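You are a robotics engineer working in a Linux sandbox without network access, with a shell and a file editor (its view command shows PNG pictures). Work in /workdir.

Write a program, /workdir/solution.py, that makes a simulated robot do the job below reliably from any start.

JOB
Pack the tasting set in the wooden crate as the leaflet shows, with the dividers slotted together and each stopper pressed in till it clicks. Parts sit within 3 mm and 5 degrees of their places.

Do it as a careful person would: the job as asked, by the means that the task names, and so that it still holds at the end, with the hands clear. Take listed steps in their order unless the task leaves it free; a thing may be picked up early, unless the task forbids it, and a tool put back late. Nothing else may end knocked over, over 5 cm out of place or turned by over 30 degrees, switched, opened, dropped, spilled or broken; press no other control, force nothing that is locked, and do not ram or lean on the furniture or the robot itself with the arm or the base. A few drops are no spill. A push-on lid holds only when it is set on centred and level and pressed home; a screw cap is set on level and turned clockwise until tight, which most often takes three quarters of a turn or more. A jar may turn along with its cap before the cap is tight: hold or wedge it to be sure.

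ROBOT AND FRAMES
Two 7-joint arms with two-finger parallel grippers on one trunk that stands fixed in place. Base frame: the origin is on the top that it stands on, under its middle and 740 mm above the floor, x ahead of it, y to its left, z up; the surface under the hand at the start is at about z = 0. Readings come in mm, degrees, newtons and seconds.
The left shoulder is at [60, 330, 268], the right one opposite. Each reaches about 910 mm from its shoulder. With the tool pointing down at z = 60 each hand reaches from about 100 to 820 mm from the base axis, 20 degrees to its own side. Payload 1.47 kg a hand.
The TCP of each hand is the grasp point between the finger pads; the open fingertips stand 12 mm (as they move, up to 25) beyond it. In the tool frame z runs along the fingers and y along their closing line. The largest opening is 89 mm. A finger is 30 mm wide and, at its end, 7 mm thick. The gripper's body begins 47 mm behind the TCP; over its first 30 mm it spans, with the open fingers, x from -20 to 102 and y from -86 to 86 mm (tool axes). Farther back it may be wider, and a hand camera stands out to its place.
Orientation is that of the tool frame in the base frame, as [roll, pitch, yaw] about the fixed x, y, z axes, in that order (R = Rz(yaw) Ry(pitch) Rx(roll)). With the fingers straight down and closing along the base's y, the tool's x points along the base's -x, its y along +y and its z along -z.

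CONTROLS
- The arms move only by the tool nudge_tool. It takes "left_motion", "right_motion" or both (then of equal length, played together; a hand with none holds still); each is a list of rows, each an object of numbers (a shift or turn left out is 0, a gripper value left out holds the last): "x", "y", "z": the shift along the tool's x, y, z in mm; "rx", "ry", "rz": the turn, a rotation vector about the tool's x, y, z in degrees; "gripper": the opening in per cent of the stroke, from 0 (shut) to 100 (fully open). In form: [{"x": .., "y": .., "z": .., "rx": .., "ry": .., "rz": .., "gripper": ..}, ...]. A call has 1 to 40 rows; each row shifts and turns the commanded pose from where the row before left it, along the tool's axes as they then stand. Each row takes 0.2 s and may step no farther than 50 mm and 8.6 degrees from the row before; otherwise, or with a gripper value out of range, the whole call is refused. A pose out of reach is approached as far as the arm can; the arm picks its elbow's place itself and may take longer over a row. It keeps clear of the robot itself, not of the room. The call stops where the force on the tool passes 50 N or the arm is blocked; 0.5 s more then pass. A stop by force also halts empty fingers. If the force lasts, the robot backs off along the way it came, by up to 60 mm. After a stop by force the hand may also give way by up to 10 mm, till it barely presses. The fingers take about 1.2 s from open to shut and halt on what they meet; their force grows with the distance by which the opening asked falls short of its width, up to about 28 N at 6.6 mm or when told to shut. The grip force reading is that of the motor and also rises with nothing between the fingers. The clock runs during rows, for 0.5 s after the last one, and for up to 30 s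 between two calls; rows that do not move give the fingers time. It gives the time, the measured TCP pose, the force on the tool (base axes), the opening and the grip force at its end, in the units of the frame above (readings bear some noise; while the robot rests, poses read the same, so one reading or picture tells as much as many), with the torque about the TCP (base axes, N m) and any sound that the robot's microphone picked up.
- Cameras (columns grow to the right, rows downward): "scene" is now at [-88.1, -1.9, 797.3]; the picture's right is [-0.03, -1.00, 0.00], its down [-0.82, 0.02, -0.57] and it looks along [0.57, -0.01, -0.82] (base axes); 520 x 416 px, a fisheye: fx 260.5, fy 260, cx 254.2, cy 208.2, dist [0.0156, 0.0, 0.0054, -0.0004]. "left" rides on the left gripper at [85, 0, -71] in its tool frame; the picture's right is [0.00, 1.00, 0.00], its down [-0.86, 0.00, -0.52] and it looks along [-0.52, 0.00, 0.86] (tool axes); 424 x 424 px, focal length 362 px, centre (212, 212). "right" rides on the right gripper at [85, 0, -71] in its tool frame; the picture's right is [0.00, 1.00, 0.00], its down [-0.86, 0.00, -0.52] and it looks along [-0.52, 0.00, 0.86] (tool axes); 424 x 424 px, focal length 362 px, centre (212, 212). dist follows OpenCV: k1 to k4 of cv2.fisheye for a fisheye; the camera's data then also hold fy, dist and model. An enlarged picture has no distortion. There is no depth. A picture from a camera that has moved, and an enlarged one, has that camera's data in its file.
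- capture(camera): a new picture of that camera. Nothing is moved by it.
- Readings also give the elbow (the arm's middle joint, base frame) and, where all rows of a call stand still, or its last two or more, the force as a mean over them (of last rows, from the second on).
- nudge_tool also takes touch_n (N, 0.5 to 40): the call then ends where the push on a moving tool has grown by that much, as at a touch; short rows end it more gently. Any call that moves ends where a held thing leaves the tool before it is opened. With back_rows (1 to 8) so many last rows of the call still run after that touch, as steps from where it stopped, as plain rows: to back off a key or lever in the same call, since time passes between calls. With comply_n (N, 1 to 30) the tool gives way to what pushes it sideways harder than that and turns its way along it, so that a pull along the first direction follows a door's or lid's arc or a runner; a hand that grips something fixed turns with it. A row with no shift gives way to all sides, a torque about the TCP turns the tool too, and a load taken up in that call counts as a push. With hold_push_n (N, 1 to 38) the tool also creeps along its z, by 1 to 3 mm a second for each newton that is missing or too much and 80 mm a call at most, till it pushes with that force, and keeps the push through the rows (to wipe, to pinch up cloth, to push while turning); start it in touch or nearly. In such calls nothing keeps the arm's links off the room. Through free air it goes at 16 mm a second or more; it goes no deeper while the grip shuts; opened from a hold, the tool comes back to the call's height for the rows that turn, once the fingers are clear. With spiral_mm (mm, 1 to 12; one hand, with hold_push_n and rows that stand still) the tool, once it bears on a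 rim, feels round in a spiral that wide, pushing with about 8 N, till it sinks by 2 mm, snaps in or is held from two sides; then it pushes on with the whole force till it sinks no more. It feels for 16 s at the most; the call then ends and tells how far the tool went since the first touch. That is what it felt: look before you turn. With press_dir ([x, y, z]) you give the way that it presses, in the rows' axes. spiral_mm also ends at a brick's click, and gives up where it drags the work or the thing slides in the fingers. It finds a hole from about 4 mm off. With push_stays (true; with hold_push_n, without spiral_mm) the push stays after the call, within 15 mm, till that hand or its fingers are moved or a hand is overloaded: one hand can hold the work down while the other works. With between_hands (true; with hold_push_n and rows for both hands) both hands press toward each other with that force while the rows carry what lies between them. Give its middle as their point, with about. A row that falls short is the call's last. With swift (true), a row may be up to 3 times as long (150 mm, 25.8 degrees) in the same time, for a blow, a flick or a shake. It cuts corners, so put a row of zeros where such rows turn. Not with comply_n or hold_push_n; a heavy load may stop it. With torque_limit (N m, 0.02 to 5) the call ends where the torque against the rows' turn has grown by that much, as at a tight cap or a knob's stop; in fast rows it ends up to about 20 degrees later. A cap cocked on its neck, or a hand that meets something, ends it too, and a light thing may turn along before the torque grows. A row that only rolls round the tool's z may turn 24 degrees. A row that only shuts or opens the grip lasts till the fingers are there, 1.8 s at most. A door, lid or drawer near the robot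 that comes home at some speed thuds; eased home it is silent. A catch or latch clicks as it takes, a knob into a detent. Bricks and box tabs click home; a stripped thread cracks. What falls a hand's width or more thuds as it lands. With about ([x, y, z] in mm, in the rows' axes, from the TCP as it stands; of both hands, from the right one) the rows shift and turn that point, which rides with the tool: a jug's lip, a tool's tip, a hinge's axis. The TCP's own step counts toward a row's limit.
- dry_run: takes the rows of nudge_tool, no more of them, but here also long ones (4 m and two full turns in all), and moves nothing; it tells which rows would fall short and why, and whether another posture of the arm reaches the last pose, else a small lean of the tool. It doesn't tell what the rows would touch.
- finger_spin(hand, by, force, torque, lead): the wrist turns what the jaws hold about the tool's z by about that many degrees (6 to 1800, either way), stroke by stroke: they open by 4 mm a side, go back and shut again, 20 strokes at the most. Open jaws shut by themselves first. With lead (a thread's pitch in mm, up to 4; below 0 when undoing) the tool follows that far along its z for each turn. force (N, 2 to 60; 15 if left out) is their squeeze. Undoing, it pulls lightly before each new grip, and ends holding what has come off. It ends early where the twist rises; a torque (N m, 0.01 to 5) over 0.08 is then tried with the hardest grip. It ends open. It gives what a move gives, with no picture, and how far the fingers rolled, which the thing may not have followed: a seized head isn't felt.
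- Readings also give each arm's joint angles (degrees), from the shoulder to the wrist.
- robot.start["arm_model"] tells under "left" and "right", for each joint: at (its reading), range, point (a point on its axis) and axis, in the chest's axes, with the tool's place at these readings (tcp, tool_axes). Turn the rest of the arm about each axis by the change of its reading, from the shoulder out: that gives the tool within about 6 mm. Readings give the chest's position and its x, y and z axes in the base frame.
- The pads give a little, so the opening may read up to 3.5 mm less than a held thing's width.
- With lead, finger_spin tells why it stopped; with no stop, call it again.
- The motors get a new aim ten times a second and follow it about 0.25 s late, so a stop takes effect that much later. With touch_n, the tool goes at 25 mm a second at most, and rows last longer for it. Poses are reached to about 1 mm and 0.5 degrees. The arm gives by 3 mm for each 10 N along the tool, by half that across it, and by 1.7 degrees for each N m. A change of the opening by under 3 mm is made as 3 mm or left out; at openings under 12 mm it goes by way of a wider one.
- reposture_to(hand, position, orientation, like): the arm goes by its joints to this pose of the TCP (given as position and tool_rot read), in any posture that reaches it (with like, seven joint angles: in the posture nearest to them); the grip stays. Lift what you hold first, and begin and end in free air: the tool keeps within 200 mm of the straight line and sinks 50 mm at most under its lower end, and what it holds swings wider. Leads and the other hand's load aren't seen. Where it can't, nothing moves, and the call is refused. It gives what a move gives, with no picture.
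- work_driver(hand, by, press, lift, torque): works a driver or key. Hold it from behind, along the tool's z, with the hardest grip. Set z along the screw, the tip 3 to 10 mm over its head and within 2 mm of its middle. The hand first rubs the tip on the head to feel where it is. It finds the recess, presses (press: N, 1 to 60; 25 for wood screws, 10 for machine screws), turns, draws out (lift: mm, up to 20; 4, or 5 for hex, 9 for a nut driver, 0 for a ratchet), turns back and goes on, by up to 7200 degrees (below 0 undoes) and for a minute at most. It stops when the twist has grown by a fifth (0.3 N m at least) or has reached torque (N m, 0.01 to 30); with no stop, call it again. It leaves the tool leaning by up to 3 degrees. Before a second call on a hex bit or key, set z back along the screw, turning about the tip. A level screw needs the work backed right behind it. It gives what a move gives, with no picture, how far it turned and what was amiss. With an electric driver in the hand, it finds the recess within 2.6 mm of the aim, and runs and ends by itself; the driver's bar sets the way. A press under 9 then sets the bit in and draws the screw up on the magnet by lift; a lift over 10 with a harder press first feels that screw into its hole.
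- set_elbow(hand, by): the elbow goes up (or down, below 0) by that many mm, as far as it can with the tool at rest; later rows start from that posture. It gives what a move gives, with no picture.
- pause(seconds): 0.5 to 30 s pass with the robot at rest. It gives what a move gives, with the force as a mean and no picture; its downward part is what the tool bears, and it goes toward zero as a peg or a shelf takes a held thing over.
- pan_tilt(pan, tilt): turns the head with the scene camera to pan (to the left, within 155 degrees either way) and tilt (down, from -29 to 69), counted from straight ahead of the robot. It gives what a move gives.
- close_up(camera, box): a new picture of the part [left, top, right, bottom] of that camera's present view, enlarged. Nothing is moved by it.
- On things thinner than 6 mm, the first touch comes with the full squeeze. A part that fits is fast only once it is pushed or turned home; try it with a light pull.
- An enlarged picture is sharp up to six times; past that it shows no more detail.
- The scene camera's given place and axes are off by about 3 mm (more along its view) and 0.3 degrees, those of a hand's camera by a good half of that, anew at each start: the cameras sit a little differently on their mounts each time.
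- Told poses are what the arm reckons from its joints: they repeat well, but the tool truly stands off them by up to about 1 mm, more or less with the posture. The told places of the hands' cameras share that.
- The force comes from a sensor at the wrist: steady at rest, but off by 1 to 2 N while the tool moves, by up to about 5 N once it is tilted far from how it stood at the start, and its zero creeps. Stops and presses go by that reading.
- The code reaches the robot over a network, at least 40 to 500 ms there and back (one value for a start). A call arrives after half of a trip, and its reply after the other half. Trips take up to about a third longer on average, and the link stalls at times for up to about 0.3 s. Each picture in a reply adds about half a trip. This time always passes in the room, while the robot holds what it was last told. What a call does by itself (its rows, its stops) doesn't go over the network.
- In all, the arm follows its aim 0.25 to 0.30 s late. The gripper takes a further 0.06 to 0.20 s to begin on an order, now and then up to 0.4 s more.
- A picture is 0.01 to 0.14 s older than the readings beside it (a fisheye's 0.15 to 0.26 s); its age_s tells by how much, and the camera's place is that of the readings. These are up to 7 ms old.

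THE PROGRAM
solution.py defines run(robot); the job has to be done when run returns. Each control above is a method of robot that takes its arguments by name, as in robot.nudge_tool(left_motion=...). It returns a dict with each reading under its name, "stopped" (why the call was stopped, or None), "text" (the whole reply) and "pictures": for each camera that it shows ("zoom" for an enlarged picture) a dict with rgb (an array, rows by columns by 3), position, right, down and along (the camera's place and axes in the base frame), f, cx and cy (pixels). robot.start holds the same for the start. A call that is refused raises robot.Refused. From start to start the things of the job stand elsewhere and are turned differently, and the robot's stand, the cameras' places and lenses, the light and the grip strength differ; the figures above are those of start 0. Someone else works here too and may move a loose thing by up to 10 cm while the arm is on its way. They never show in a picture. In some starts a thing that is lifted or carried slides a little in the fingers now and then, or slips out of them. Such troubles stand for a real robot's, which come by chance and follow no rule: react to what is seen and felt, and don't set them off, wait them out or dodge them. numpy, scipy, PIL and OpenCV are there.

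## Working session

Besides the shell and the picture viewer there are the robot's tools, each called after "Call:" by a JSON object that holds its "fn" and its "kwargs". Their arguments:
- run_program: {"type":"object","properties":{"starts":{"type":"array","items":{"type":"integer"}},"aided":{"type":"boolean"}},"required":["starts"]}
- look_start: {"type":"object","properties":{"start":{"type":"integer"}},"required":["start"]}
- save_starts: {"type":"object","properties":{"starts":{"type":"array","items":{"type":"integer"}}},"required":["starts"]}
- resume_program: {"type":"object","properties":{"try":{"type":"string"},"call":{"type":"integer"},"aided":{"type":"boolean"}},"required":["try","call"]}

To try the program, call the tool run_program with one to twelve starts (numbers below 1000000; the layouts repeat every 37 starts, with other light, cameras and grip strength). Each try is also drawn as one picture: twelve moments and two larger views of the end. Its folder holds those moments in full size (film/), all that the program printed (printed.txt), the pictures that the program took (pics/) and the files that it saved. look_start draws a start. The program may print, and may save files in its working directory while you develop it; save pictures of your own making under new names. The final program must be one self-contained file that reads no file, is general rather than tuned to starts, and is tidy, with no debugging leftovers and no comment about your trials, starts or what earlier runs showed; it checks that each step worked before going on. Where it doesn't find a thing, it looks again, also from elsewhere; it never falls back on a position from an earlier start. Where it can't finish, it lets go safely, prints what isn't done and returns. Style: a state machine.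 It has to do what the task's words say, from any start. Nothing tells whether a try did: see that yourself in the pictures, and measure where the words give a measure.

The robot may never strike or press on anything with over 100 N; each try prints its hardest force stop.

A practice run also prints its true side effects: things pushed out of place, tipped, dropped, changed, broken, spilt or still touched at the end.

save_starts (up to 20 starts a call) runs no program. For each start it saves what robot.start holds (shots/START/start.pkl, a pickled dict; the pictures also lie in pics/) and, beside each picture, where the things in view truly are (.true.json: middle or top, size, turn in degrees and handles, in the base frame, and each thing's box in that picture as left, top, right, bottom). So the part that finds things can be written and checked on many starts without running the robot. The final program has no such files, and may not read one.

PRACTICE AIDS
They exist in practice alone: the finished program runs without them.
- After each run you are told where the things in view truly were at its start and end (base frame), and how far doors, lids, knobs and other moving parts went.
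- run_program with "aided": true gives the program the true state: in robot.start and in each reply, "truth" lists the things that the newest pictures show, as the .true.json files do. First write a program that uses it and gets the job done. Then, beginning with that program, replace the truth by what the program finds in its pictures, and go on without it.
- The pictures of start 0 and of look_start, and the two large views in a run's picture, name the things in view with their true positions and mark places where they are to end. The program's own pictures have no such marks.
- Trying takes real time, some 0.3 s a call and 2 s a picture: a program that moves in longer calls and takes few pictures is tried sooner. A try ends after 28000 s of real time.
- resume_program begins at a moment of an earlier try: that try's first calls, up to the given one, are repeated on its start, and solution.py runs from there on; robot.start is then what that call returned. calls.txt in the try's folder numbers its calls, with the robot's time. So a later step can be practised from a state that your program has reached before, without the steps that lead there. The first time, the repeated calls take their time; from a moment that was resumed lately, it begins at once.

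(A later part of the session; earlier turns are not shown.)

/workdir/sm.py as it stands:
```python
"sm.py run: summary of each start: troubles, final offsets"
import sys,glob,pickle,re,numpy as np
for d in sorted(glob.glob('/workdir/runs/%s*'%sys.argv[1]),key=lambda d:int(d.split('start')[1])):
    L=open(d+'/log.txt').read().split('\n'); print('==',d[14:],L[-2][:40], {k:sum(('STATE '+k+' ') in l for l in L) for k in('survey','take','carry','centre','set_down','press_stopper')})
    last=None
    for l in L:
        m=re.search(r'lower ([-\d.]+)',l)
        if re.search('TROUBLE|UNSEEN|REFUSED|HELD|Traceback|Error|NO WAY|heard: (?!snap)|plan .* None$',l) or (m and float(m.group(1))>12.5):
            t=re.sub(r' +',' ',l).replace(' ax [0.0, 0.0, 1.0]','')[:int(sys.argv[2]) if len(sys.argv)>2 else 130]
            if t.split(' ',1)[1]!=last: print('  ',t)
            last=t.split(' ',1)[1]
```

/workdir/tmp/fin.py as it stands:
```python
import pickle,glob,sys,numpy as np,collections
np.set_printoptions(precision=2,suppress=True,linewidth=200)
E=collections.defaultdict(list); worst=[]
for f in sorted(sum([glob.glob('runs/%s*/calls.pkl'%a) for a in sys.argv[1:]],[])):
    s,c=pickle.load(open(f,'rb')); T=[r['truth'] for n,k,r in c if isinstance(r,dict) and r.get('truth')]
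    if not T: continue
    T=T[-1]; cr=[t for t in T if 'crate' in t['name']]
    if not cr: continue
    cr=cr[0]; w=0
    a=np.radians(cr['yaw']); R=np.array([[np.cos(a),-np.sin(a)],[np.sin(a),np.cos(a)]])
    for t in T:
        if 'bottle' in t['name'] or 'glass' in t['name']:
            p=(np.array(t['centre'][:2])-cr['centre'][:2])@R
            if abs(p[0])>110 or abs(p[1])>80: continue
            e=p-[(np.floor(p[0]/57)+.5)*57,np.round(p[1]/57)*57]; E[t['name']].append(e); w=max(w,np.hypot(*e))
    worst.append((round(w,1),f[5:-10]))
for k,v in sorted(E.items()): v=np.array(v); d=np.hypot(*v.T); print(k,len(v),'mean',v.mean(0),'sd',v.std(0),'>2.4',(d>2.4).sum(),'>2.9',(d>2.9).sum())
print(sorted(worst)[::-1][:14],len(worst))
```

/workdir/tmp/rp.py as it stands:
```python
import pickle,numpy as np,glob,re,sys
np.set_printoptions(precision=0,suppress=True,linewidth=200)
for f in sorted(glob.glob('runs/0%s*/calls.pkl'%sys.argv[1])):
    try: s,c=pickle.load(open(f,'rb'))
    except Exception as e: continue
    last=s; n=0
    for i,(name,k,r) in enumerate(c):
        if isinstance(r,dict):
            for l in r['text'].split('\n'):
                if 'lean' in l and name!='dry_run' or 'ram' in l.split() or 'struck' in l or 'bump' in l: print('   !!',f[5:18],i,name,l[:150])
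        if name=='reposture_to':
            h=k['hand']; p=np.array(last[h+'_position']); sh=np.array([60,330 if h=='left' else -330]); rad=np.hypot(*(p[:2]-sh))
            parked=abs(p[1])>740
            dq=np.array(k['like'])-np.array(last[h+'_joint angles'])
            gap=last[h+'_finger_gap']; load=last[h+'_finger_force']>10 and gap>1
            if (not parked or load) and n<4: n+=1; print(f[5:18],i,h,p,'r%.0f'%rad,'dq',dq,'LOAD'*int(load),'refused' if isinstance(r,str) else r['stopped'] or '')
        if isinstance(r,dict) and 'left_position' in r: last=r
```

Call:
{"fn": "run_program", "kwargs": {"starts": [197,198,199,200,201,206,207,212], "aided": true}}

```text
start 197: the program ran to its end; ended at 1809 s after 1230 calls; force stops 0; side effects: none; picture: runs/042_start197/film.png
truly, at the start (base frame, mm): wooden crate middle [365.0, 130.0, 35.0], turned -90.0 degrees; long divider middle [405.0, 398.0, 32.0], turned -90.0 degrees; long divider middle [445.0, 398.0, 32.0], turned -90.0 degrees; short divider middle [285.0, 390.0, 32.0], turned -90.0 degrees; short divider middle [325.0, 390.0, 32.0], turned -90.0 degrees; short divider middle [365.0, 390.0, 32.0], turned -90.0 degrees; blue bottle middle [351.0, -263.0, 57.0], turned -67.0 degrees; blue shot glass middle [247.0, -91.0, 39.0], turned -84.0 degrees; blue shot glass middle [357.0, -106.0, 39.0], turned 90.0 degrees; blue shot glass middle [444.0, -170.0, 39.0], turned 90.0 degrees; green bottle middle [474.0, -265.0, 57.0], turned 104.0 degrees; green shot glass middle [270.0, -170.0, 39.0], turned 90.0 degrees; green shot glass middle [357.0, -42.0, 39.0], turned 90.0 degrees; green shot glass middle [444.0, -106.0, 39.0], turned 90.0 degrees; orange bottle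 middle [150.0, -267.0, 22.0], turned -92.0 degrees; orange shot glass middle [444.0, -42.0, 39.0], turned 90.0 degrees
truly, at the end (base frame, mm): wooden crate middle [366.0, 130.0, 35.0], turned -90.0 degrees; long divider middle [395.0, 129.0, 38.0], turned -90.0 degrees; long divider middle [338.0, 129.0, 38.0], turned -90.0 degrees; short divider middle [367.0, 186.0, 38.0], turned 180.0 degrees; short divider middle [367.0, 130.0, 38.0], turned 180.0 degrees; short divider middle [367.0, 72.0, 38.0], turned 180.0 degrees; blue bottle middle [423.0, 217.0, 63.0], turned -67.0 degrees; blue shot glass middle [424.0, 101.0, 45.0], turned -153.0 degrees; blue shot glass middle [423.0, 158.0, 45.0], turned 90.0 degrees; blue shot glass middle [424.0, 43.0, 45.0], turned 90.0 degrees; green bottle middle [366.0, 216.0, 63.0], turned 103.0 degrees; green shot glass middle [366.0, 45.0, 45.0], turned 45.0 degrees; green shot glass middle [367.0, 159.0, 45.0], turned 80.0 degrees; green shot glass middle [367.0, 100.0, 45.0], turned 77.0 degrees; orange bottle middle [311.0, 217.0, 63.0], turned 178.0 degrees; orange shot glass middle [311.0, 159.0, 45.0], turned -165.0 degrees
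Trouble in state set_down: the orange bottle lands on something
Trouble in state take: stopped in row 5 (right hand): the held thing left the tool; the commanded pose is now the measured one
Trouble in state carry: stopped in row 5 (right hand): the held thing left the tool; the commanded pose is now the measured one
The tasting set is packed.
calls 1230 clock 1808.8 cpu 100

start 198: the program ran to its end; ended at 2012 s after 1312 calls; force stops 0; side effects: none; picture: runs/042_start198/film.png
truly, at the start (base frame, mm): wooden crate middle [315.0, 80.0, 35.0], turned -90.0 degrees; long divider middle [355.0, 348.0, 32.0], turned -90.0 degrees; long divider middle [395.0, 348.0, 32.0], turned -90.0 degrees; short divider middle [235.0, 340.0, 32.0], turned -90.0 degrees; short divider middle [275.0, 340.0, 32.0], turned -90.0 degrees; short divider middle [315.0, 340.0, 32.0], turned -90.0 degrees; blue bottle middle [307.0, -284.0, 57.0], turned 90.0 degrees; blue shot glass middle [220.0, -92.0, 39.0], turned 90.0 degrees; blue shot glass middle [307.0, -156.0, 39.0], turned 90.0 degrees; blue shot glass middle [394.0, -220.0, 39.0], turned 90.0 degrees; green bottle middle [440.0, -317.0, 57.0], turned 155.0 degrees; green shot glass middle [93.0, -218.0, 30.0], turned 170.0 degrees; green shot glass middle [307.0, -92.0, 39.0], turned 90.0 degrees; green shot glass middle [509.0, -209.0, 20.0], turned -100.0 degrees; orange bottle middle [201.0, -380.0, 22.0], turned 2.0 degrees; orange shot glass middle [381.0, -122.0, 39.0], turned -36.0 degrees
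truly, at the end (base frame, mm): wooden crate middle [316.0, 81.0, 35.0], turned -90.0 degrees; long divider middle [344.0, 82.0, 38.0], turned -90.0 degrees; long divider middle [287.0, 82.0, 38.0], turned -90.0 degrees; short divider middle [317.0, 139.0, 38.0], turned -180.0 degrees; short divider middle [317.0, 82.0, 38.0], turned -180.0 degrees; short divider middle [317.0, 25.0, 38.0], turned -180.0 degrees; blue bottle middle [373.0, 169.0, 63.0], turned 90.0 degrees; blue shot glass middle [372.0, 110.0, 45.0], turned 90.0 degrees; blue shot glass middle [373.0, 53.0, 45.0], turned 150.0 degrees; blue shot glass middle [371.0, -4.0, 45.0], turned 90.0 degrees; green bottle middle [316.0, 168.0, 63.0], turned 155.0 degrees; green shot glass middle [316.0, 53.0, 45.0], turned -175.0 degrees; green shot glass middle [315.0, 110.0, 45.0], turned 90.0 degrees; green shot glass middle [316.0, -5.0, 45.0], turned 176.0 degrees; orange bottle middle [260.0, 168.0, 63.0], turned 139.0 degrees; orange shot glass middle [259.0, 111.0, 45.0], turned -35.0 degrees
Trouble in state carry: no way leads there
Trouble in state carry: no way leads there
The tasting set is packed.
calls 1312 clock 2011.6 cpu 78

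start 199: the program ran to its end; ended at 1634 s after 1045 calls; force stops 0; side effects: none; picture: runs/042_start199/film.png
truly, at the start (base frame, mm): wooden crate middle [365.0, 130.0, 35.0], turned -90.0 degrees; long divider middle [405.0, 398.0, 32.0], turned -90.0 degrees; long divider middle [445.0, 398.0, 32.0], turned -90.0 degrees; short divider middle [285.0, 390.0, 32.0], turned -90.0 degrees; short divider middle [325.0, 390.0, 32.0], turned -90.0 degrees; short divider middle [365.0, 390.0, 32.0], turned -90.0 degrees; blue bottle middle [367.0, -259.0, 57.0], turned -110.0 degrees; blue shot glass middle [99.0, -57.0, 30.0], turned 125.0 degrees; blue shot glass middle [357.0, -106.0, 39.0], turned 90.0 degrees; blue shot glass middle [486.0, -104.0, 39.0], turned -89.0 degrees; green bottle middle [464.0, -240.0, 57.0], turned 150.0 degrees; green shot glass middle [254.0, -68.0, 39.0], turned 65.0 degrees; green shot glass middle [357.0, -42.0, 39.0], turned 90.0 degrees; green shot glass middle [422.0, -109.0, 39.0], turned -171.0 degrees; orange bottle middle [269.0, -347.0, 22.0], turned -175.0 degrees; orange shot glass middle [444.0, -42.0, 39.0], turned 90.0 degrees
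truly, at the end (base frame, mm): wooden crate middle [366.0, 131.0, 35.0], turned -90.0 degrees; long divider middle [395.0, 132.0, 38.0], turned -90.0 degrees; long divider middle [338.0, 132.0, 38.0], turned -90.0 degrees; short divider middle [367.0, 188.0, 38.0], turned 180.0 degrees; short divider middle [367.0, 132.0, 38.0], turned 180.0 degrees; short divider middle [367.0, 75.0, 38.0], turned 180.0 degrees; blue bottle middle [424.0, 218.0, 63.0], turned -110.0 degrees; blue shot glass middle [425.0, 46.0, 45.0], turned 126.0 degrees; blue shot glass middle [424.0, 160.0, 45.0], turned 133.0 degrees; blue shot glass middle [424.0, 103.0, 45.0], turned -74.0 degrees; green bottle middle [366.0, 217.0, 63.0], turned 150.0 degrees; green shot glass middle [367.0, 104.0, 45.0], turned 35.0 degrees; green shot glass middle [367.0, 160.0, 45.0], turned 120.0 degrees; green shot glass middle [366.0, 47.0, 45.0], turned 174.0 degrees; orange bottle middle [309.0, 218.0, 63.0], turned 151.0 degrees; orange shot glass middle [310.0, 160.0, 45.0], turned 165.0 degrees
Trouble in state take: the fingers didn't get hold of the blue glass
The tasting set is packed.
calls 1045 clock 1634.2 cpu 70

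start 200: the program ran to its end; ended at 2221 s after 1399 calls; force stops 0; side effects: none; picture: runs/042_start200/film.png
truly, at the start (base frame, mm): wooden crate middle [365.0, 30.0, 35.0], turned -90.0 degrees; long divider middle [405.0, 298.0, 32.0], turned -90.0 degrees; long divider middle [445.0, 298.0, 32.0], turned -90.0 degrees; short divider middle [285.0, 290.0, 32.0], turned -90.0 degrees; short divider middle [325.0, 290.0, 32.0], turned -90.0 degrees; short divider middle [365.0, 290.0, 32.0], turned -90.0 degrees; blue bottle middle [331.0, -335.0, 57.0], turned -81.0 degrees; blue shot glass middle [270.0, -142.0, 39.0], turned 90.0 degrees; blue shot glass middle [357.0, -206.0, 39.0], turned 90.0 degrees; blue shot glass middle [444.0, -270.0, 39.0], turned 90.0 degrees; green bottle middle [482.0, -366.0, 57.0], turned -5.0 degrees; green shot glass middle [149.0, -208.0, 20.0], turned -91.0 degrees; green shot glass middle [357.0, -142.0, 39.0], turned 90.0 degrees; green shot glass middle [444.0, -206.0, 39.0], turned 90.0 degrees; orange bottle middle [259.0, -425.0, 22.0], turned -2.0 degrees; orange shot glass middle [444.0, -142.0, 39.0], turned 90.0 degrees
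truly, at the end (base frame, mm): wooden crate middle [366.0, 31.0, 35.0], turned -90.0 degrees; long divider middle [395.0, 30.0, 38.0], turned -90.0 degrees; long divider middle [338.0, 30.0, 38.0], turned -90.0 degrees; short divider middle [366.0, 86.0, 38.0], turned -180.0 degrees; short divider middle [367.0, 30.0, 38.0], turned 180.0 degrees; short divider middle [367.0, -28.0, 38.0], turned 180.0 degrees; blue bottle middle [423.0, 115.0, 63.0], turned -81.0 degrees; blue shot glass middle [424.0, 57.0, 45.0], turned 90.0 degrees; blue shot glass middle [422.0, 2.0, 45.0], turned 143.0 degrees; blue shot glass middle [422.0, -55.0, 45.0], turned 90.0 degrees; green bottle middle [365.0, 116.0, 63.0], turned -5.0 degrees; green shot glass middle [366.0, -55.0, 45.0], turned 86.0 degrees; green shot glass middle [366.0, 57.0, 45.0], turned 75.0 degrees; green shot glass middle [366.0, 0.0, 45.0], turned 75.0 degrees; orange bottle middle [308.0, 116.0, 63.0], turned 65.0 degrees; orange shot glass middle [309.0, 59.0, 45.0], turned 105.0 degrees
Trouble in state take: stopped in row 5 (right hand): the held thing left the tool; the commanded pose is now the measured one
Trouble in state take: the fingers met something on their way to the blue glass
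The tasting set is packed.
calls 1399 clock 2221.0 cpu 113

start 201: the program ran to its end; ended at 1528 s after 1046 calls; force stops 0; side effects: none; picture: runs/042_start201/film.png
truly, at the start (base frame, mm): wooden crate middle [365.0, 80.0, 35.0], turned -90.0 degrees; long divider middle [405.0, 348.0, 32.0], turned -90.0 degrees; long divider middle [445.0, 348.0, 32.0], turned -90.0 degrees; short divider middle [285.0, 340.0, 32.0], turned -90.0 degrees; short divider middle [325.0, 340.0, 32.0], turned -90.0 degrees; short divider middle [365.0, 340.0, 32.0], turned -90.0 degrees; blue bottle middle [357.0, -284.0, 57.0], turned 90.0 degrees; blue shot glass middle [252.0, -141.0, 39.0], turned -111.0 degrees; blue shot glass middle [357.0, -156.0, 39.0], turned 90.0 degrees; blue shot glass middle [495.0, -237.0, 39.0], turned -27.0 degrees; green bottle middle [464.0, -318.0, 57.0], turned 163.0 degrees; green shot glass middle [93.0, -196.0, 30.0], turned -126.0 degrees; green shot glass middle [357.0, -92.0, 39.0], turned 90.0 degrees; green shot glass middle [421.0, -158.0, 39.0], turned -75.0 degrees; orange bottle middle [285.0, -270.0, 57.0], turned -2.0 degrees; orange shot glass middle [444.0, -92.0, 39.0], turned 90.0 degrees
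truly, at the end (base frame, mm): wooden crate middle [365.0, 81.0, 35.0], turned -90.0 degrees; long divider middle [394.0, 82.0, 38.0], turned -90.0 degrees; long divider middle [337.0, 82.0, 38.0], turned -90.0 degrees; short divider middle [365.0, 138.0, 38.0], turned 180.0 degrees; short divider middle [366.0, 82.0, 38.0], turned -180.0 degrees; short divider middle [366.0, 24.0, 38.0], turned 180.0 degrees; blue bottle middle [422.0, 167.0, 63.0], turned 90.0 degrees; blue shot glass middle [423.0, 53.0, 45.0], turned -51.0 degrees; blue shot glass middle [422.0, 110.0, 45.0], turned 90.0 degrees; blue shot glass middle [423.0, -5.0, 45.0], turned 63.0 degrees; green bottle middle [366.0, 166.0, 63.0], turned 163.0 degrees; green shot glass middle [365.0, -4.0, 45.0], turned -65.0 degrees; green shot glass middle [365.0, 111.0, 45.0], turned 90.0 degrees; green shot glass middle [365.0, 52.0, 45.0], turned -23.0 degrees; orange bottle middle [310.0, 168.0, 63.0], turned -1.0 degrees; orange shot glass middle [309.0, 109.0, 45.0], turned -165.0 degrees
Trouble in state take: the fingers didn't get hold of the green glass
The tasting set is packed.
calls 1046 clock 1528.2 cpu 72

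start 206: the program ran to its end; ended at 2343 s after 1174 calls; force stops 0; side effects: none; picture: runs/042_start206/film.png
truly, at the start (base frame, mm): wooden crate middle [315.0, -20.0, 35.0], turned -90.0 degrees; long divider middle [355.0, 248.0, 32.0], turned -90.0 degrees; long divider middle [395.0, 248.0, 32.0], turned -90.0 degrees; short divider middle [235.0, 240.0, 32.0], turned -90.0 degrees; short divider middle [275.0, 240.0, 32.0], turned -90.0 degrees; short divider middle [315.0, 240.0, 32.0], turned -90.0 degrees; blue bottle middle [516.0, -291.0, 22.0], turned 96.0 degrees; blue shot glass middle [92.0, -212.0, 30.0], turned -120.0 degrees; blue shot glass middle [307.0, -256.0, 39.0], turned 90.0 degrees; blue shot glass middle [396.0, -402.0, 39.0], turned -108.0 degrees; green bottle middle [515.0, -383.0, 22.0], turned 87.0 degrees; green shot glass middle [212.0, -340.0, 39.0], turned -19.0 degrees; green shot glass middle [261.0, -189.0, 39.0], turned -138.0 degrees; green shot glass middle [394.0, -256.0, 39.0], turned 90.0 degrees; orange bottle middle [214.0, -477.0, 22.0], turned -2.0 degrees; orange shot glass middle [394.0, -192.0, 39.0], turned 90.0 degrees
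truly, at the end (base frame, mm): wooden crate middle [317.0, -19.0, 35.0], turned -90.0 degrees; long divider middle [346.0, -20.0, 38.0], turned -90.0 degrees; long divider middle [289.0, -20.0, 38.0], turned -90.0 degrees; short divider middle [318.0, 38.0, 38.0], turned -180.0 degrees; short divider middle [318.0, -20.0, 38.0], turned 180.0 degrees; short divider middle [318.0, -77.0, 38.0], turned -180.0 degrees; blue bottle middle [374.0, 67.0, 63.0], turned -134.0 degrees; blue shot glass middle [374.0, -104.0, 45.0], turned -120.0 degrees; blue shot glass middle [374.0, 9.0, 45.0], turned 90.0 degrees; blue shot glass middle [374.0, -48.0, 45.0], turned -32.0 degrees; green bottle middle [318.0, 67.0, 63.0], turned -169.0 degrees; green shot glass middle [318.0, -104.0, 45.0], turned -19.0 degrees; green shot glass middle [318.0, 9.0, 45.0], turned -78.0 degrees; green shot glass middle [317.0, -47.0, 45.0], turned 165.0 degrees; orange bottle middle [261.0, 67.0, 63.0], turned 87.0 degrees; orange shot glass middle [259.0, 9.0, 45.0], turned 105.0 degrees
The tasting set is packed.
calls 1174 clock 2342.3 cpu 99

start 207: the program ran to its end; ended at 1976 s after 1163 calls; force stops 0; side effects: none; picture: runs/042_start207/film.png
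truly, at the start (base frame, mm): wooden crate middle [365.0, -70.0, 35.0], turned -90.0 degrees; long divider middle [405.0, 198.0, 32.0], turned -90.0 degrees; long divider middle [445.0, 198.0, 32.0], turned -90.0 degrees; short divider middle [285.0, 190.0, 32.0], turned -90.0 degrees; short divider middle [325.0, 190.0, 32.0], turned -90.0 degrees; short divider middle [365.0, 190.0, 32.0], turned -90.0 degrees; blue bottle middle [346.0, -458.0, 57.0], turned 30.0 degrees; blue shot glass middle [554.0, -400.0, 19.0], turned 76.0 degrees; blue shot glass middle [444.0, -370.0, 39.0], turned 90.0 degrees; green bottle middle [497.0, -461.0, 57.0], turned 123.0 degrees; green shot glass middle [357.0, -242.0, 39.0], turned 90.0 degrees; green shot glass middle [444.0, -306.0, 39.0], turned 90.0 degrees; orange shot glass middle [444.0, -242.0, 39.0], turned 90.0 degrees; orange shot glass middle [211.0, -259.0, 39.0], turned 10.0 degrees; orange shot glass middle [357.0, -370.0, 39.0], turned 90.0 degrees; cork stopper middle [227.0, -15.0, 24.0], turned 90.0 degrees
truly, at the end (base frame, mm): wooden crate middle [368.0, -70.0, 35.0], turned -90.0 degrees; long divider middle [397.0, -71.0, 38.0], turned -90.0 degrees; long divider middle [340.0, -71.0, 38.0], turned -90.0 degrees; short divider middle [369.0, -14.0, 38.0], turned -180.0 degrees; short divider middle [369.0, -70.0, 38.0], turned -180.0 degrees; short divider middle [368.0, -127.0, 38.0], turned 180.0 degrees; blue bottle middle [423.0, 15.0, 63.0], turned 26.0 degrees; blue shot glass middle [424.0, -100.0, 45.0], turned 144.0 degrees; blue shot glass middle [426.0, -156.0, 45.0], turned -154.0 degrees; blue shot glass middle [425.0, -42.0, 45.0], turned 105.0 degrees; green bottle middle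 [367.0, 15.0, 63.0], turned 117.0 degrees; green shot glass middle [369.0, -155.0, 45.0], turned -7.0 degrees; green shot glass middle [369.0, -42.0, 45.0], turned 30.0 degrees; green shot glass middle [368.0, -98.0, 45.0], turned 105.0 degrees; orange bottle middle [311.0, 16.0, 63.0], turned 26.0 degrees; orange shot glass middle [311.0, -41.0, 45.0], turned 15.0 degrees
Trouble in state take: stopped in row 5 (right hand): the held thing left the tool; the commanded pose is now the measured one
The tasting set is packed.
calls 1163 clock 1976.0 cpu 85

start 212: the program ran to its end; ended at 1662 s after 1086 calls; force stops 0; side effects: none; picture: runs/042_start212/film.png
truly, at the start (base frame, mm): wooden crate middle [365.0, 30.0, 35.0], turned -90.0 degrees; long divider middle [405.0, 298.0, 32.0], turned -90.0 degrees; long divider middle [445.0, 298.0, 32.0], turned -90.0 degrees; short divider middle [285.0, 290.0, 32.0], turned -90.0 degrees; short divider middle [325.0, 290.0, 32.0], turned -90.0 degrees; short divider middle [365.0, 290.0, 32.0], turned -90.0 degrees; blue bottle middle [417.0, -426.0, 22.0], turned -177.0 degrees; blue shot glass middle [186.0, -325.0, 34.0], turned -145.0 degrees; blue shot glass middle [357.0, -206.0, 39.0], turned 90.0 degrees; blue shot glass middle [291.0, -185.0, 39.0], turned 39.0 degrees; green bottle middle [483.0, -340.0, 57.0], turned 173.0 degrees; green shot glass middle [270.0, -270.0, 39.0], turned 90.0 degrees; green shot glass middle [357.0, -142.0, 39.0], turned 90.0 degrees; green shot glass middle [561.0, -247.0, 20.0], turned -78.0 degrees; orange bottle middle [286.0, -353.0, 57.0], turned -163.0 degrees; orange shot glass middle [435.0, -175.0, 39.0], turned 148.0 degrees
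truly, at the end (base frame, mm): wooden crate middle [365.0, 30.0, 35.0], turned -90.0 degrees; long divider middle [394.0, 30.0, 38.0], turned -90.0 degrees; long divider middle [337.0, 30.0, 38.0], turned -90.0 degrees; short divider middle [365.0, 87.0, 38.0], turned 180.0 degrees; short divider middle [365.0, 30.0, 38.0], turned -180.0 degrees; short divider middle [365.0, -27.0, 38.0], turned 180.0 degrees; blue bottle middle [422.0, 116.0, 63.0], turned 169.0 degrees; blue shot glass middle [423.0, -55.0, 45.0], turned 168.0 degrees; blue shot glass middle [423.0, 1.0, 45.0], turned 105.0 degrees; blue shot glass middle [421.0, 59.0, 45.0], turned 39.0 degrees; green bottle middle [365.0, 117.0, 63.0], turned 173.0 degrees; green shot glass middle [366.0, 1.0, 45.0], turned 57.0 degrees; green shot glass middle [365.0, 59.0, 45.0], turned 90.0 degrees; green shot glass middle [364.0, -56.0, 45.0], turned 49.0 degrees; orange bottle middle [307.0, 116.0, 63.0], turned -163.0 degrees; orange shot glass middle [308.0, 58.0, 45.0], turned 74.0 degrees
Trouble in state take: the fingers met something on their way to the green glass
The tasting set is packed.
calls 1086 clock 1661.8 cpu 79
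```

```bash
cd /workdir && python3 sm.py 042 && python3 tmp/fin.py 042 && python3 tmp/rp.py 42 | tail -20
```

```text
== 042_start197 1230/1809   REPOSTURE right {'survey': 4, 'take': 25, 'carry': 24, 'centre': 1, 'set_down': 4, 'press_stopper': 3}
   228/390 lower 42.0 xy [-0.9 -0.8] F [-2.3, 0.2, 0.1]
   275/462 lower 43.5 xy [ 0.3 -0.2] F [-0.9, 0.3, 0.0]
   321/526 lower 42.7 xy [-0.7 -0.9] F [-1.0, 0.2, -0.4]
   434/699 TROUBLE set_down the orange bottle lands on something
   900/1368 TROUBLE take stopped in row 5 (right hand): the held thing left the tool; the commanded pose is now the measured one
   989/1490 TROUBLE carry stopped in row 5 (right hand): the held thing left the tool; the commanded pose is now the measured one
== 042_start198 1312/2012   REPOSTURE right {'survey': 1, 'take': 25, 'carry': 25, 'centre': 2, 'set_down': 5, 'press_stopper': 3}
   405/707 REFUSED reposture_to it found no way there; nothing moved
   432/742 NO WAY [ 549. -433. 118.4]
   437/748 REFUSED reposture_to it found no way there; nothing moved
   463/788 NO WAY [ 150. -760. 350.]
   471/798 REFUSED reposture_to it found no way there; nothing moved
   500/853 NO WAY [ 150. -760. 350.]
   500/853 TROUBLE carry no way leads there
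   505/858 REFUSED reposture_to it found no way there; nothing moved
   531/892 NO WAY [ 549. -328. 118.4]
   591/992 REFUSED reposture_to it found no way there; nothing moved
   615/1024 NO WAY [ 548.8 -328.1 117.6]
   621/1030 REFUSED reposture_to it found no way there; nothing moved
   648/1072 NO WAY [ 150. -760. 350.]
   655/1080 REFUSED reposture_to it found no way there; nothing moved
   684/1135 NO WAY [ 150. -760. 350.]
   684/1135 TROUBLE carry no way leads there
== 042_start199 1045/1634   REPOSTURE right {'survey': 2, 'take': 23, 'carry': 22, 'centre': 0, 'set_down': 2, 'press_stopper': 3}
   170/331 lower 41.9 xy [-0.1 -0.2] F [-0.3, 0.0, 0.1]
   221/413 lower 42.0 xy [ 0. -0.7] F [-2.8, 0.1, 1.1]
   271/495 lower 42.8 xy [-0.1 0.2] F [-0.8, 0.1, 0.3]
   416/730 HELD orange bottle [ 287.1 -344.3 88.9] ax [0.07, -1.0, -0.02] changed 0.4 err [ 0.1 2.7 -0.1] tilt 90 gap 43.6
   422/737 HELD orange bottle [ 530.1 -324.7 93.4] ax [0.0, -1.0, 0.01] changed 0.4 err [ 1.1 3.3 -0.6] tilt 88 gap 43.6
   773/1217 TROUBLE take the fingers didn't get hold of the blue glass
== 042_start200 1399/2221   REPOSTURE right {'survey': 3, 'take': 27, 'carry': 25, 'centre': 9, 'set_down': 5, 'press_stopper': 3}
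   265/506 lower 41.2 xy [-0. -0.2] F [-1.5, 0.9, 0.6]
   440/792 TROUBLE take stopped in row 5 (right hand): the held thing left the tool; the commanded pose is now the measured one
   827/1346 TROUBLE take the fingers met something on their way to the blue glass
== 042_start201 1046/1528   REPOSTURE right {'survey': 2, 'take': 22, 'carry': 21, 'centre': 3, 'set_down': 1, 'press_stopper': 3}
   670/1001 TROUBLE take the fingers didn't get hold of the green glass
== 042_start206 1174/2342   REPOSTURE right {'survey': 1, 'take': 31, 'carry': 27, 'centre': 0, 'set_down': 6, 'press_stopper': 3}
   228/492 lower 41.1 xy [-0.2 0.7] F [-0.8, 0.7, 0.5]
   268/569 lower 40.8 xy [-0.8 0.5] F [-0.1, -0.3, 0.2]
   331/699 plan blue bottle [ 516.4 -290.1 21.5] ax [0.99, 0.09, 0.04] None
   350/742 HELD green bottle [ 510.5 -382.5 91.4] ax [1.0, -0.04, 0.01] changed 0.1 err [-4.5 -0.5 0.4] tilt 90 gap 43.2
   357/757 HELD green bottle [ 514.4 -414.8 118.3] changed 0.1 err [ 0.4 0.2 -5.7] tilt 0 gap 43.2
   394/826 plan blue bottle [ 516.4 -290.1 21.5] ax [0.99, 0.09, 0.04] None
   542/1169 NO WAY [ 590. -516. 111.5]
   717/1468 UNSEEN orange bottle 1 views q0.00
   894/1802 NO WAY [ 221. -255.8 150.2]
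== 042_start207 1163/1976   REPOSTURE right {'survey': 2, 'take': 28, 'carry': 25, 'centre': 2, 'set_down': 5, 'press_stopper': 3}
   220/425 lower 42.5 xy [-0.3 -0. ] F [-1.4, -0.2, 0.1]
   265/500 lower 40.9 xy [-0.7 -0.2] F [-0.5, -0.2, -0.2]
   307/570 lower 41.5 xy [-0.2 -0. ] F [-2.4, 0.3, -0.4]
   341/638 TROUBLE take stopped in row 5 (right hand): the held thing left the tool; the commanded pose is now the measured one
   850/1452 NO WAY [ 211.6 -259.3 150.2]
   1019/1716 NO WAY [ 145.7 -418.8 141.2]
== 042_start212 1086/1662   REPOSTURE right {'survey': 2, 'take': 25, 'carry': 24, 'centre': 1, 'set_down': 4, 'press_stopper': 3}
   835/1263 TROUBLE take the fingers met something on their way to the green glass
blue bottle 8 mean [-0.62 -0.12] sd [1.17 0.78] >2.4 1 >2.9 0
blue shot glass 24 mean [0.21 0.21] sd [0.79 0.96] >2.4 1 >2.9 0
green bottle 8 mean [-0.38  0.  ] sd [0.78 0.71] >2.4 0 >2.9 0
green shot glass 24 mean [0.   0.29] sd [1.04 0.61] >2.4 2 >2.9 0
orange bottle 8 mean [-0.88  0.5 ] sd [0.7  1.12] >2.4 2 >2.9 0
orange shot glass 8 mean [-0.13  0.38] sd [0.7  0.86] >2.4 0 >2.9 0
[(np.float64(2.7), '042_start200'), (np.float64(2.5), '042_start201'), (np.float64(2.5), '042_start198'), (np.float64(2.5), '042_start197'), (np.float64(2.1), '042_start207'), (np.float64(2.1), '042_start199'), (np.float64(1.5), '042_start212'), (np.float64(1.1), '042_start206')] 8
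042_start198/ 197 left [359. 347. 290.] r300 dq [  77.   14.  -60.  -25.  164. -154.  201.]  
042_start198/ 273 left [275. 121. 290.] r300 dq [ -93.   -6.   67.   24. -152.  157. -214.]  
042_start198/ 384 right [ 344. -428.  290.] r300 dq [  85.   13.  -67.  -25.  160. -154. -155.]  
042_start198/ 404 right [ 344. -429.  290.] r301 dq [ -79.  -19.   65.   25. -164.  152.  161.] LOAD refused
042_start199/ 194 left [350. 407. 290.] r300 dq [  94.   14.  -73.  -25.  155. -154. -150.]  
042_start199/ 244 left [332. 203. 290.] r301 dq [ -88.  -12.   67.   25. -158.  154.  152.]  
042_start200/ 192 left [355. 276. 290.] r300 dq [  97.   14.  -76.  -24.  154. -154.  211.]  
042_start200/ 236 left [295. 143. 290.] r300 dq [ -88.  -11.   67.   24. -157.  154. -209.]  
042_start201/ 189 left [360. 345. 290.] r300 dq [  81.   14.  -63.  -25.  161. -154.  203.]  
042_start201/ 232 left [315. 170. 289.] r301 dq [ -88.  -11.   67.   24. -157.  154. -209.]  
042_start206/ 541 right [ 554. -366.  290.] r495 dq [ 30.  -3. -37.   0.  10.  -1.  -8.] LOAD 
042_start206/ 546 right [ 150. -760.  350.] r439 dq [-34.   1.  31.   0.   5.  -1.  -4.] LOAD 
042_start206/ 1018 right [ 359. -349.  290.] r300 dq [ 109.   15.  -84.  -24.  149. -155. -143.]  
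042_start206/ 1049 right [ 286. -132.  290.] r300 dq [ -97.   -8.   72.   24. -152.  155.  145.]  
042_start207/ 861 right [ 332. -204.  290.] r300 dq [ 108.   13.  -82.  -24.  148. -155. -142.]  
042_start207/ 894 right [ 282. -128.  290.] r300 dq [ -91.   -8.   67.   24. -154.  155.  148.]  
042_start207/ 985 right [ 347. -419.  290.] r300 dq [  55.   17.  -44.  -24.  174. -156. -170.]  
042_start207/ 1022 right [ 321. -182.  290.] r300 dq [ -86.  -13.   67.   24. -158.  154.  153.]  
042_start212/ 193 left [356. 278. 291.] r300 dq [  95.   14.  -73.  -25.  155. -154.  210.]  
042_start212/ 236 left [294. 142. 290.] r300 dq [ -88.  -11.   67.   24. -157.  154. -209.]  
```

```bash
cd /workdir && awk -F/ '($1+0>=370 && $1+0<=790)' runs/042_start198/log.txt | sed 's/  */ /g' | cut -c1-170 | head -120
```

```text
372/650 crate sight_crate [316.3 82.1] -89.9 q0.65 [array([315., 80.])]
372/650 crate sight_crate [315.5 81.7] -89.7 q0.57 [array([315., 80.])]
372/650 STATE seat_solid cpu 35
375/658 lower -0.1 xy [ 0.2 -0.2] F [0.3, -0.4, 1.6]
380/662 crate sight_crate [316.5 82.2] -90.0 q0.65 [array([315., 80.])]
380/662 crate sight_crate [315.4 81.6] -89.8 q0.57 [array([315., 80.])]
380/662 offset green bottle [-0.1 0.6] q0.68 err [ 0.6 0.2 -0.5] tilt 0
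380/662 STATE choose cpu 36
380/662 plan orange bottle [ 201.5 -379.5 21.2] ax [0.06, -1.0, 0.01] right b75 w44 c2/7/25 lean 14/75 way [0. 0. 1.] to orange bottle [ 560. -430. 48.5] ax [0.0, 0.0, 1.
380/662 STATE take cpu 40
385/681 REPOSTURE right
392/688 fit track orange bottle [ 201.4 -379.8 21.2] ax [0.04, -1.0, 0.01] moved [-0.2 -0.3 0. ] 1deg q0.50 err [ 0.4 0.2 -0.8] tilt 90
397/698 gap 43.1
401/702 STATE carry cpu 40
405/707 REFUSED reposture_to it found no way there; nothing moved
411/714 REFUSED reposture_to it found no way there; nothing moved
416/720 REFUSED reposture_to it found no way there; nothing moved
420/725 REFUSED reposture_to it found no way there; nothing moved
426/736 REFUSED reposture_to it found no way there; nothing moved
432/742 REFUSED reposture_to it found no way there; nothing moved
432/742 NO WAY [ 549. -433. 118.4]
437/748 REFUSED reposture_to it found no way there; nothing moved
443/754 REFUSED reposture_to it found no way there; nothing moved
449/762 REFUSED reposture_to it found no way there; nothing moved
453/766 REFUSED reposture_to it found no way there; nothing moved
459/783 REFUSED reposture_to it found no way there; nothing moved
463/788 REFUSED reposture_to it found no way there; nothing moved
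463/788 NO WAY [ 150. -760. 350.]
471/798 REFUSED reposture_to it found no way there; nothing moved
476/803 REFUSED reposture_to it found no way there; nothing moved
483/824 REFUSED reposture_to it found no way there; nothing moved
489/830 REFUSED reposture_to it found no way there; nothing moved
495/846 REFUSED reposture_to it found no way there; nothing moved
500/853 REFUSED reposture_to it found no way there; nothing moved
500/853 NO WAY [ 150. -760. 350.]
500/853 TROUBLE carry no way leads there
500/853 STATE recover cpu 41
505/858 REFUSED reposture_to it found no way there; nothing moved
509/863 REFUSED reposture_to it found no way there; nothing moved
514/870 REFUSED reposture_to it found no way there; nothing moved
520/876 REFUSED reposture_to it found no way there; nothing moved
526/887 REFUSED reposture_to it found no way there; nothing moved
531/892 REFUSED reposture_to it found no way there; nothing moved
531/892 NO WAY [ 549. -328. 118.4]
536/904 STATE set_down cpu 41
541/913 lower -1.5 xy [0.9 0.8] F [1.4, -1.5, 1.1]
551/930 REPOSTURE right
556/936 drift right [ 19. -2. -16. -0. -12. 0. 13.] [-45. -47. -1. 160. 4. 74. 32.]
566/948 identify 3 views; unseen [] 
566/948 STATE choose cpu 42
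566/948 plan orange bottle [ 202.1 -378.6 21.3] ax [0.05, -1.0, 0.02] right b75 w44 c2/7/26 lean 14/75 way [0. 0. 1.] to orange bottle [ 560. -325. 48.5] ax [0.0, 0.0, 1.
566/948 STATE take cpu 46
571/966 REPOSTURE right
578/973 fit track orange bottle [ 202.5 -378.9 21.3] ax [0.03, -1.0, 0.02] moved [ 0.5 -0.3 0. ] 1deg q0.51 err [ 0.5 0.1 -0.7] tilt 90
583/982 gap 43.1
586/985 STATE carry cpu 46
591/992 REFUSED reposture_to it found no way there; nothing moved
595/996 REFUSED reposture_to it found no way there; nothing moved
601/1004 REFUSED reposture_to it found no way there; nothing moved
605/1009 REFUSED reposture_to it found no way there; nothing moved
610/1019 REFUSED reposture_to it found no way there; nothing moved
615/1024 REFUSED reposture_to it found no way there; nothing moved
615/1024 NO WAY [ 548.8 -328.1 117.6]
621/1030 REFUSED reposture_to it found no way there; nothing moved
627/1036 REFUSED reposture_to it found no way there; nothing moved
632/1043 REFUSED reposture_to it found no way there; nothing moved
637/1048 REFUSED reposture_to it found no way there; nothing moved
644/1066 REFUSED reposture_to it found no way there; nothing moved
648/1072 REFUSED reposture_to it found no way there; nothing moved
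648/1072 NO WAY [ 150. -760. 350.]
655/1080 REFUSED reposture_to it found no way there; nothing moved
661/1087 REFUSED reposture_to it found no way there; nothing moved
667/1106 REFUSED reposture_to it found no way there; nothing moved
673/1113 REFUSED reposture_to it found no way there; nothing moved
680/1130 REFUSED reposture_to it found no way there; nothing moved
684/1135 REFUSED reposture_to it found no way there; nothing moved
684/1135 NO WAY [ 150. -760. 350.]
684/1135 TROUBLE carry no way leads there
684/1135 STATE recover cpu 47
690/1146 STATE set_down cpu 47
694/1153 lower 0.5 xy [-0.3 -0.4] F [2.5, -0.6, 1.9]
697/1157 STATE choose cpu 47
697/1157 plan orange bottle [ 470. -370. 47.5] ax [0.0, 0.0, 1.0] right b0 w23 c0/5/5 lean 0/0 way [0. 0. 1.] to orange bottle [258. 166.8 63.5] ax [0.0, 0.0, 1.0]
697/1157 STATE take cpu 47
701/1169 REPOSTURE right
708/1179 fit track orange bottle [ 469.4 -371.6 47.5] ax [0.0, 0.0, 1.0] moved [-0.6 -1.6 0. ] 0deg q0.47 err [ 0.4 0.4 -0.5] tilt 0
712/1187 gap 22.9
715/1190 STATE carry cpu 48
723/1201 crate sight_crate [316.1 82.3] -89.9 q0.67 [array([315., 80.])]
723/1201 STATE seat_solid cpu 48
727/1209 lower -0.1 xy [0.7 0.1] F [0.3, -1.0, 0.9]
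733/1215 crate sight_crate [316.1 82.2] -89.9 q0.66 [array([315., 80.])]
733/1215 crate sight_crate [315.7 81.2] -90.2 q0.56 [array([315., 80.])]
733/1215 offset orange bottle [1.2 1.8] q0.51 err [ 0.8 -1.4 -0.5] tilt 0
733/1215 STATE choose cpu 48
733/1215 STATE centre cpu 48
733/1215 plan orange bottle [260.8 165.6 62.5] ax [0.0, 0.0, 1.0] right b0 w23 c0/1/1 lean 0/0 way [0. 0. 1.] to orange bottle [258.9 166.9 62.5] ax [0.0, 0.0, 1.0]
740/1222 crate sight_crate [316.1 82.1] -89.9 q0.66 [array([315., 80.])]
740/1222 crate sight_crate [316. 81.1] -90.0 q0.56 [array([315., 80.])]
740/1222 offset orange bottle [0.2 1.2] q0.47 err [ 0.3 -0.6 -0.5] tilt 0
740/1222 STATE choose cpu 49
740/1222 plan stopper [177.2 25.3 24. ] ax [0.0, 0.0, 1.0] right b0 w24 c0/4/1 lean 0/0 way [0. 0. 1.] to stopper [373.6 167.3 120. ] ax [0.0, 0.0, 1.0]
740/1222 STATE take cpu 49
746/1228 fit track stopper [177.4 25.1 24. ] ax [0.0, 0.0, 1.0] moved [ 0.2 -0.3 0. ] 0deg q0.67 
749/1235 gap 24.0
754/1239 STATE carry cpu 49
762/1246 crate sight_crate [316.5 82.2] -90.0 q0.65 [array([315., 80.])]
762/1246 crate sight_crate [316.3 81.2] -89.9 q0.58 [array([315., 80.])]
762/1246 offset blue bottle [-0.1 -0.4] q0.67 err [ 0.8 -0.1 -0.5] tilt 0
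762/1246 STATE seat_stopper cpu 50
767/1256 lower 1.0 xy [-0.4 0.6] F [0.3, -1.5, 1.2]
770/1261 STATE choose cpu 50
770/1261 STATE press_stopper cpu 50
775/1265 crate sight_crate [316.5 82.2] -90.0 q0.65 [array([315., 80.])]
775/1265 crate sight_crate [316.1 81.3] -89.9 q0.59 [array([315., 80.])]
775/1265 offset blue bottle [-1.2 -1.1] q0.56 err [-0.1 1.1 -0.5] tilt 0
776/1268 gap 0.0
780/1275 lower 1.5 xy [0.7 0.9] F [0.7, -1.1, 1.1]
781/1276 shift [ 0. 0.1 -2.5] [372.8 169.3 147.5] F [ 0.5 -2. 3.9]
782/1277 shift [-0.1 -0.2 -2.5] [372.6 169.3 147.3] F [ 0.6 -2.4 8. ]
```

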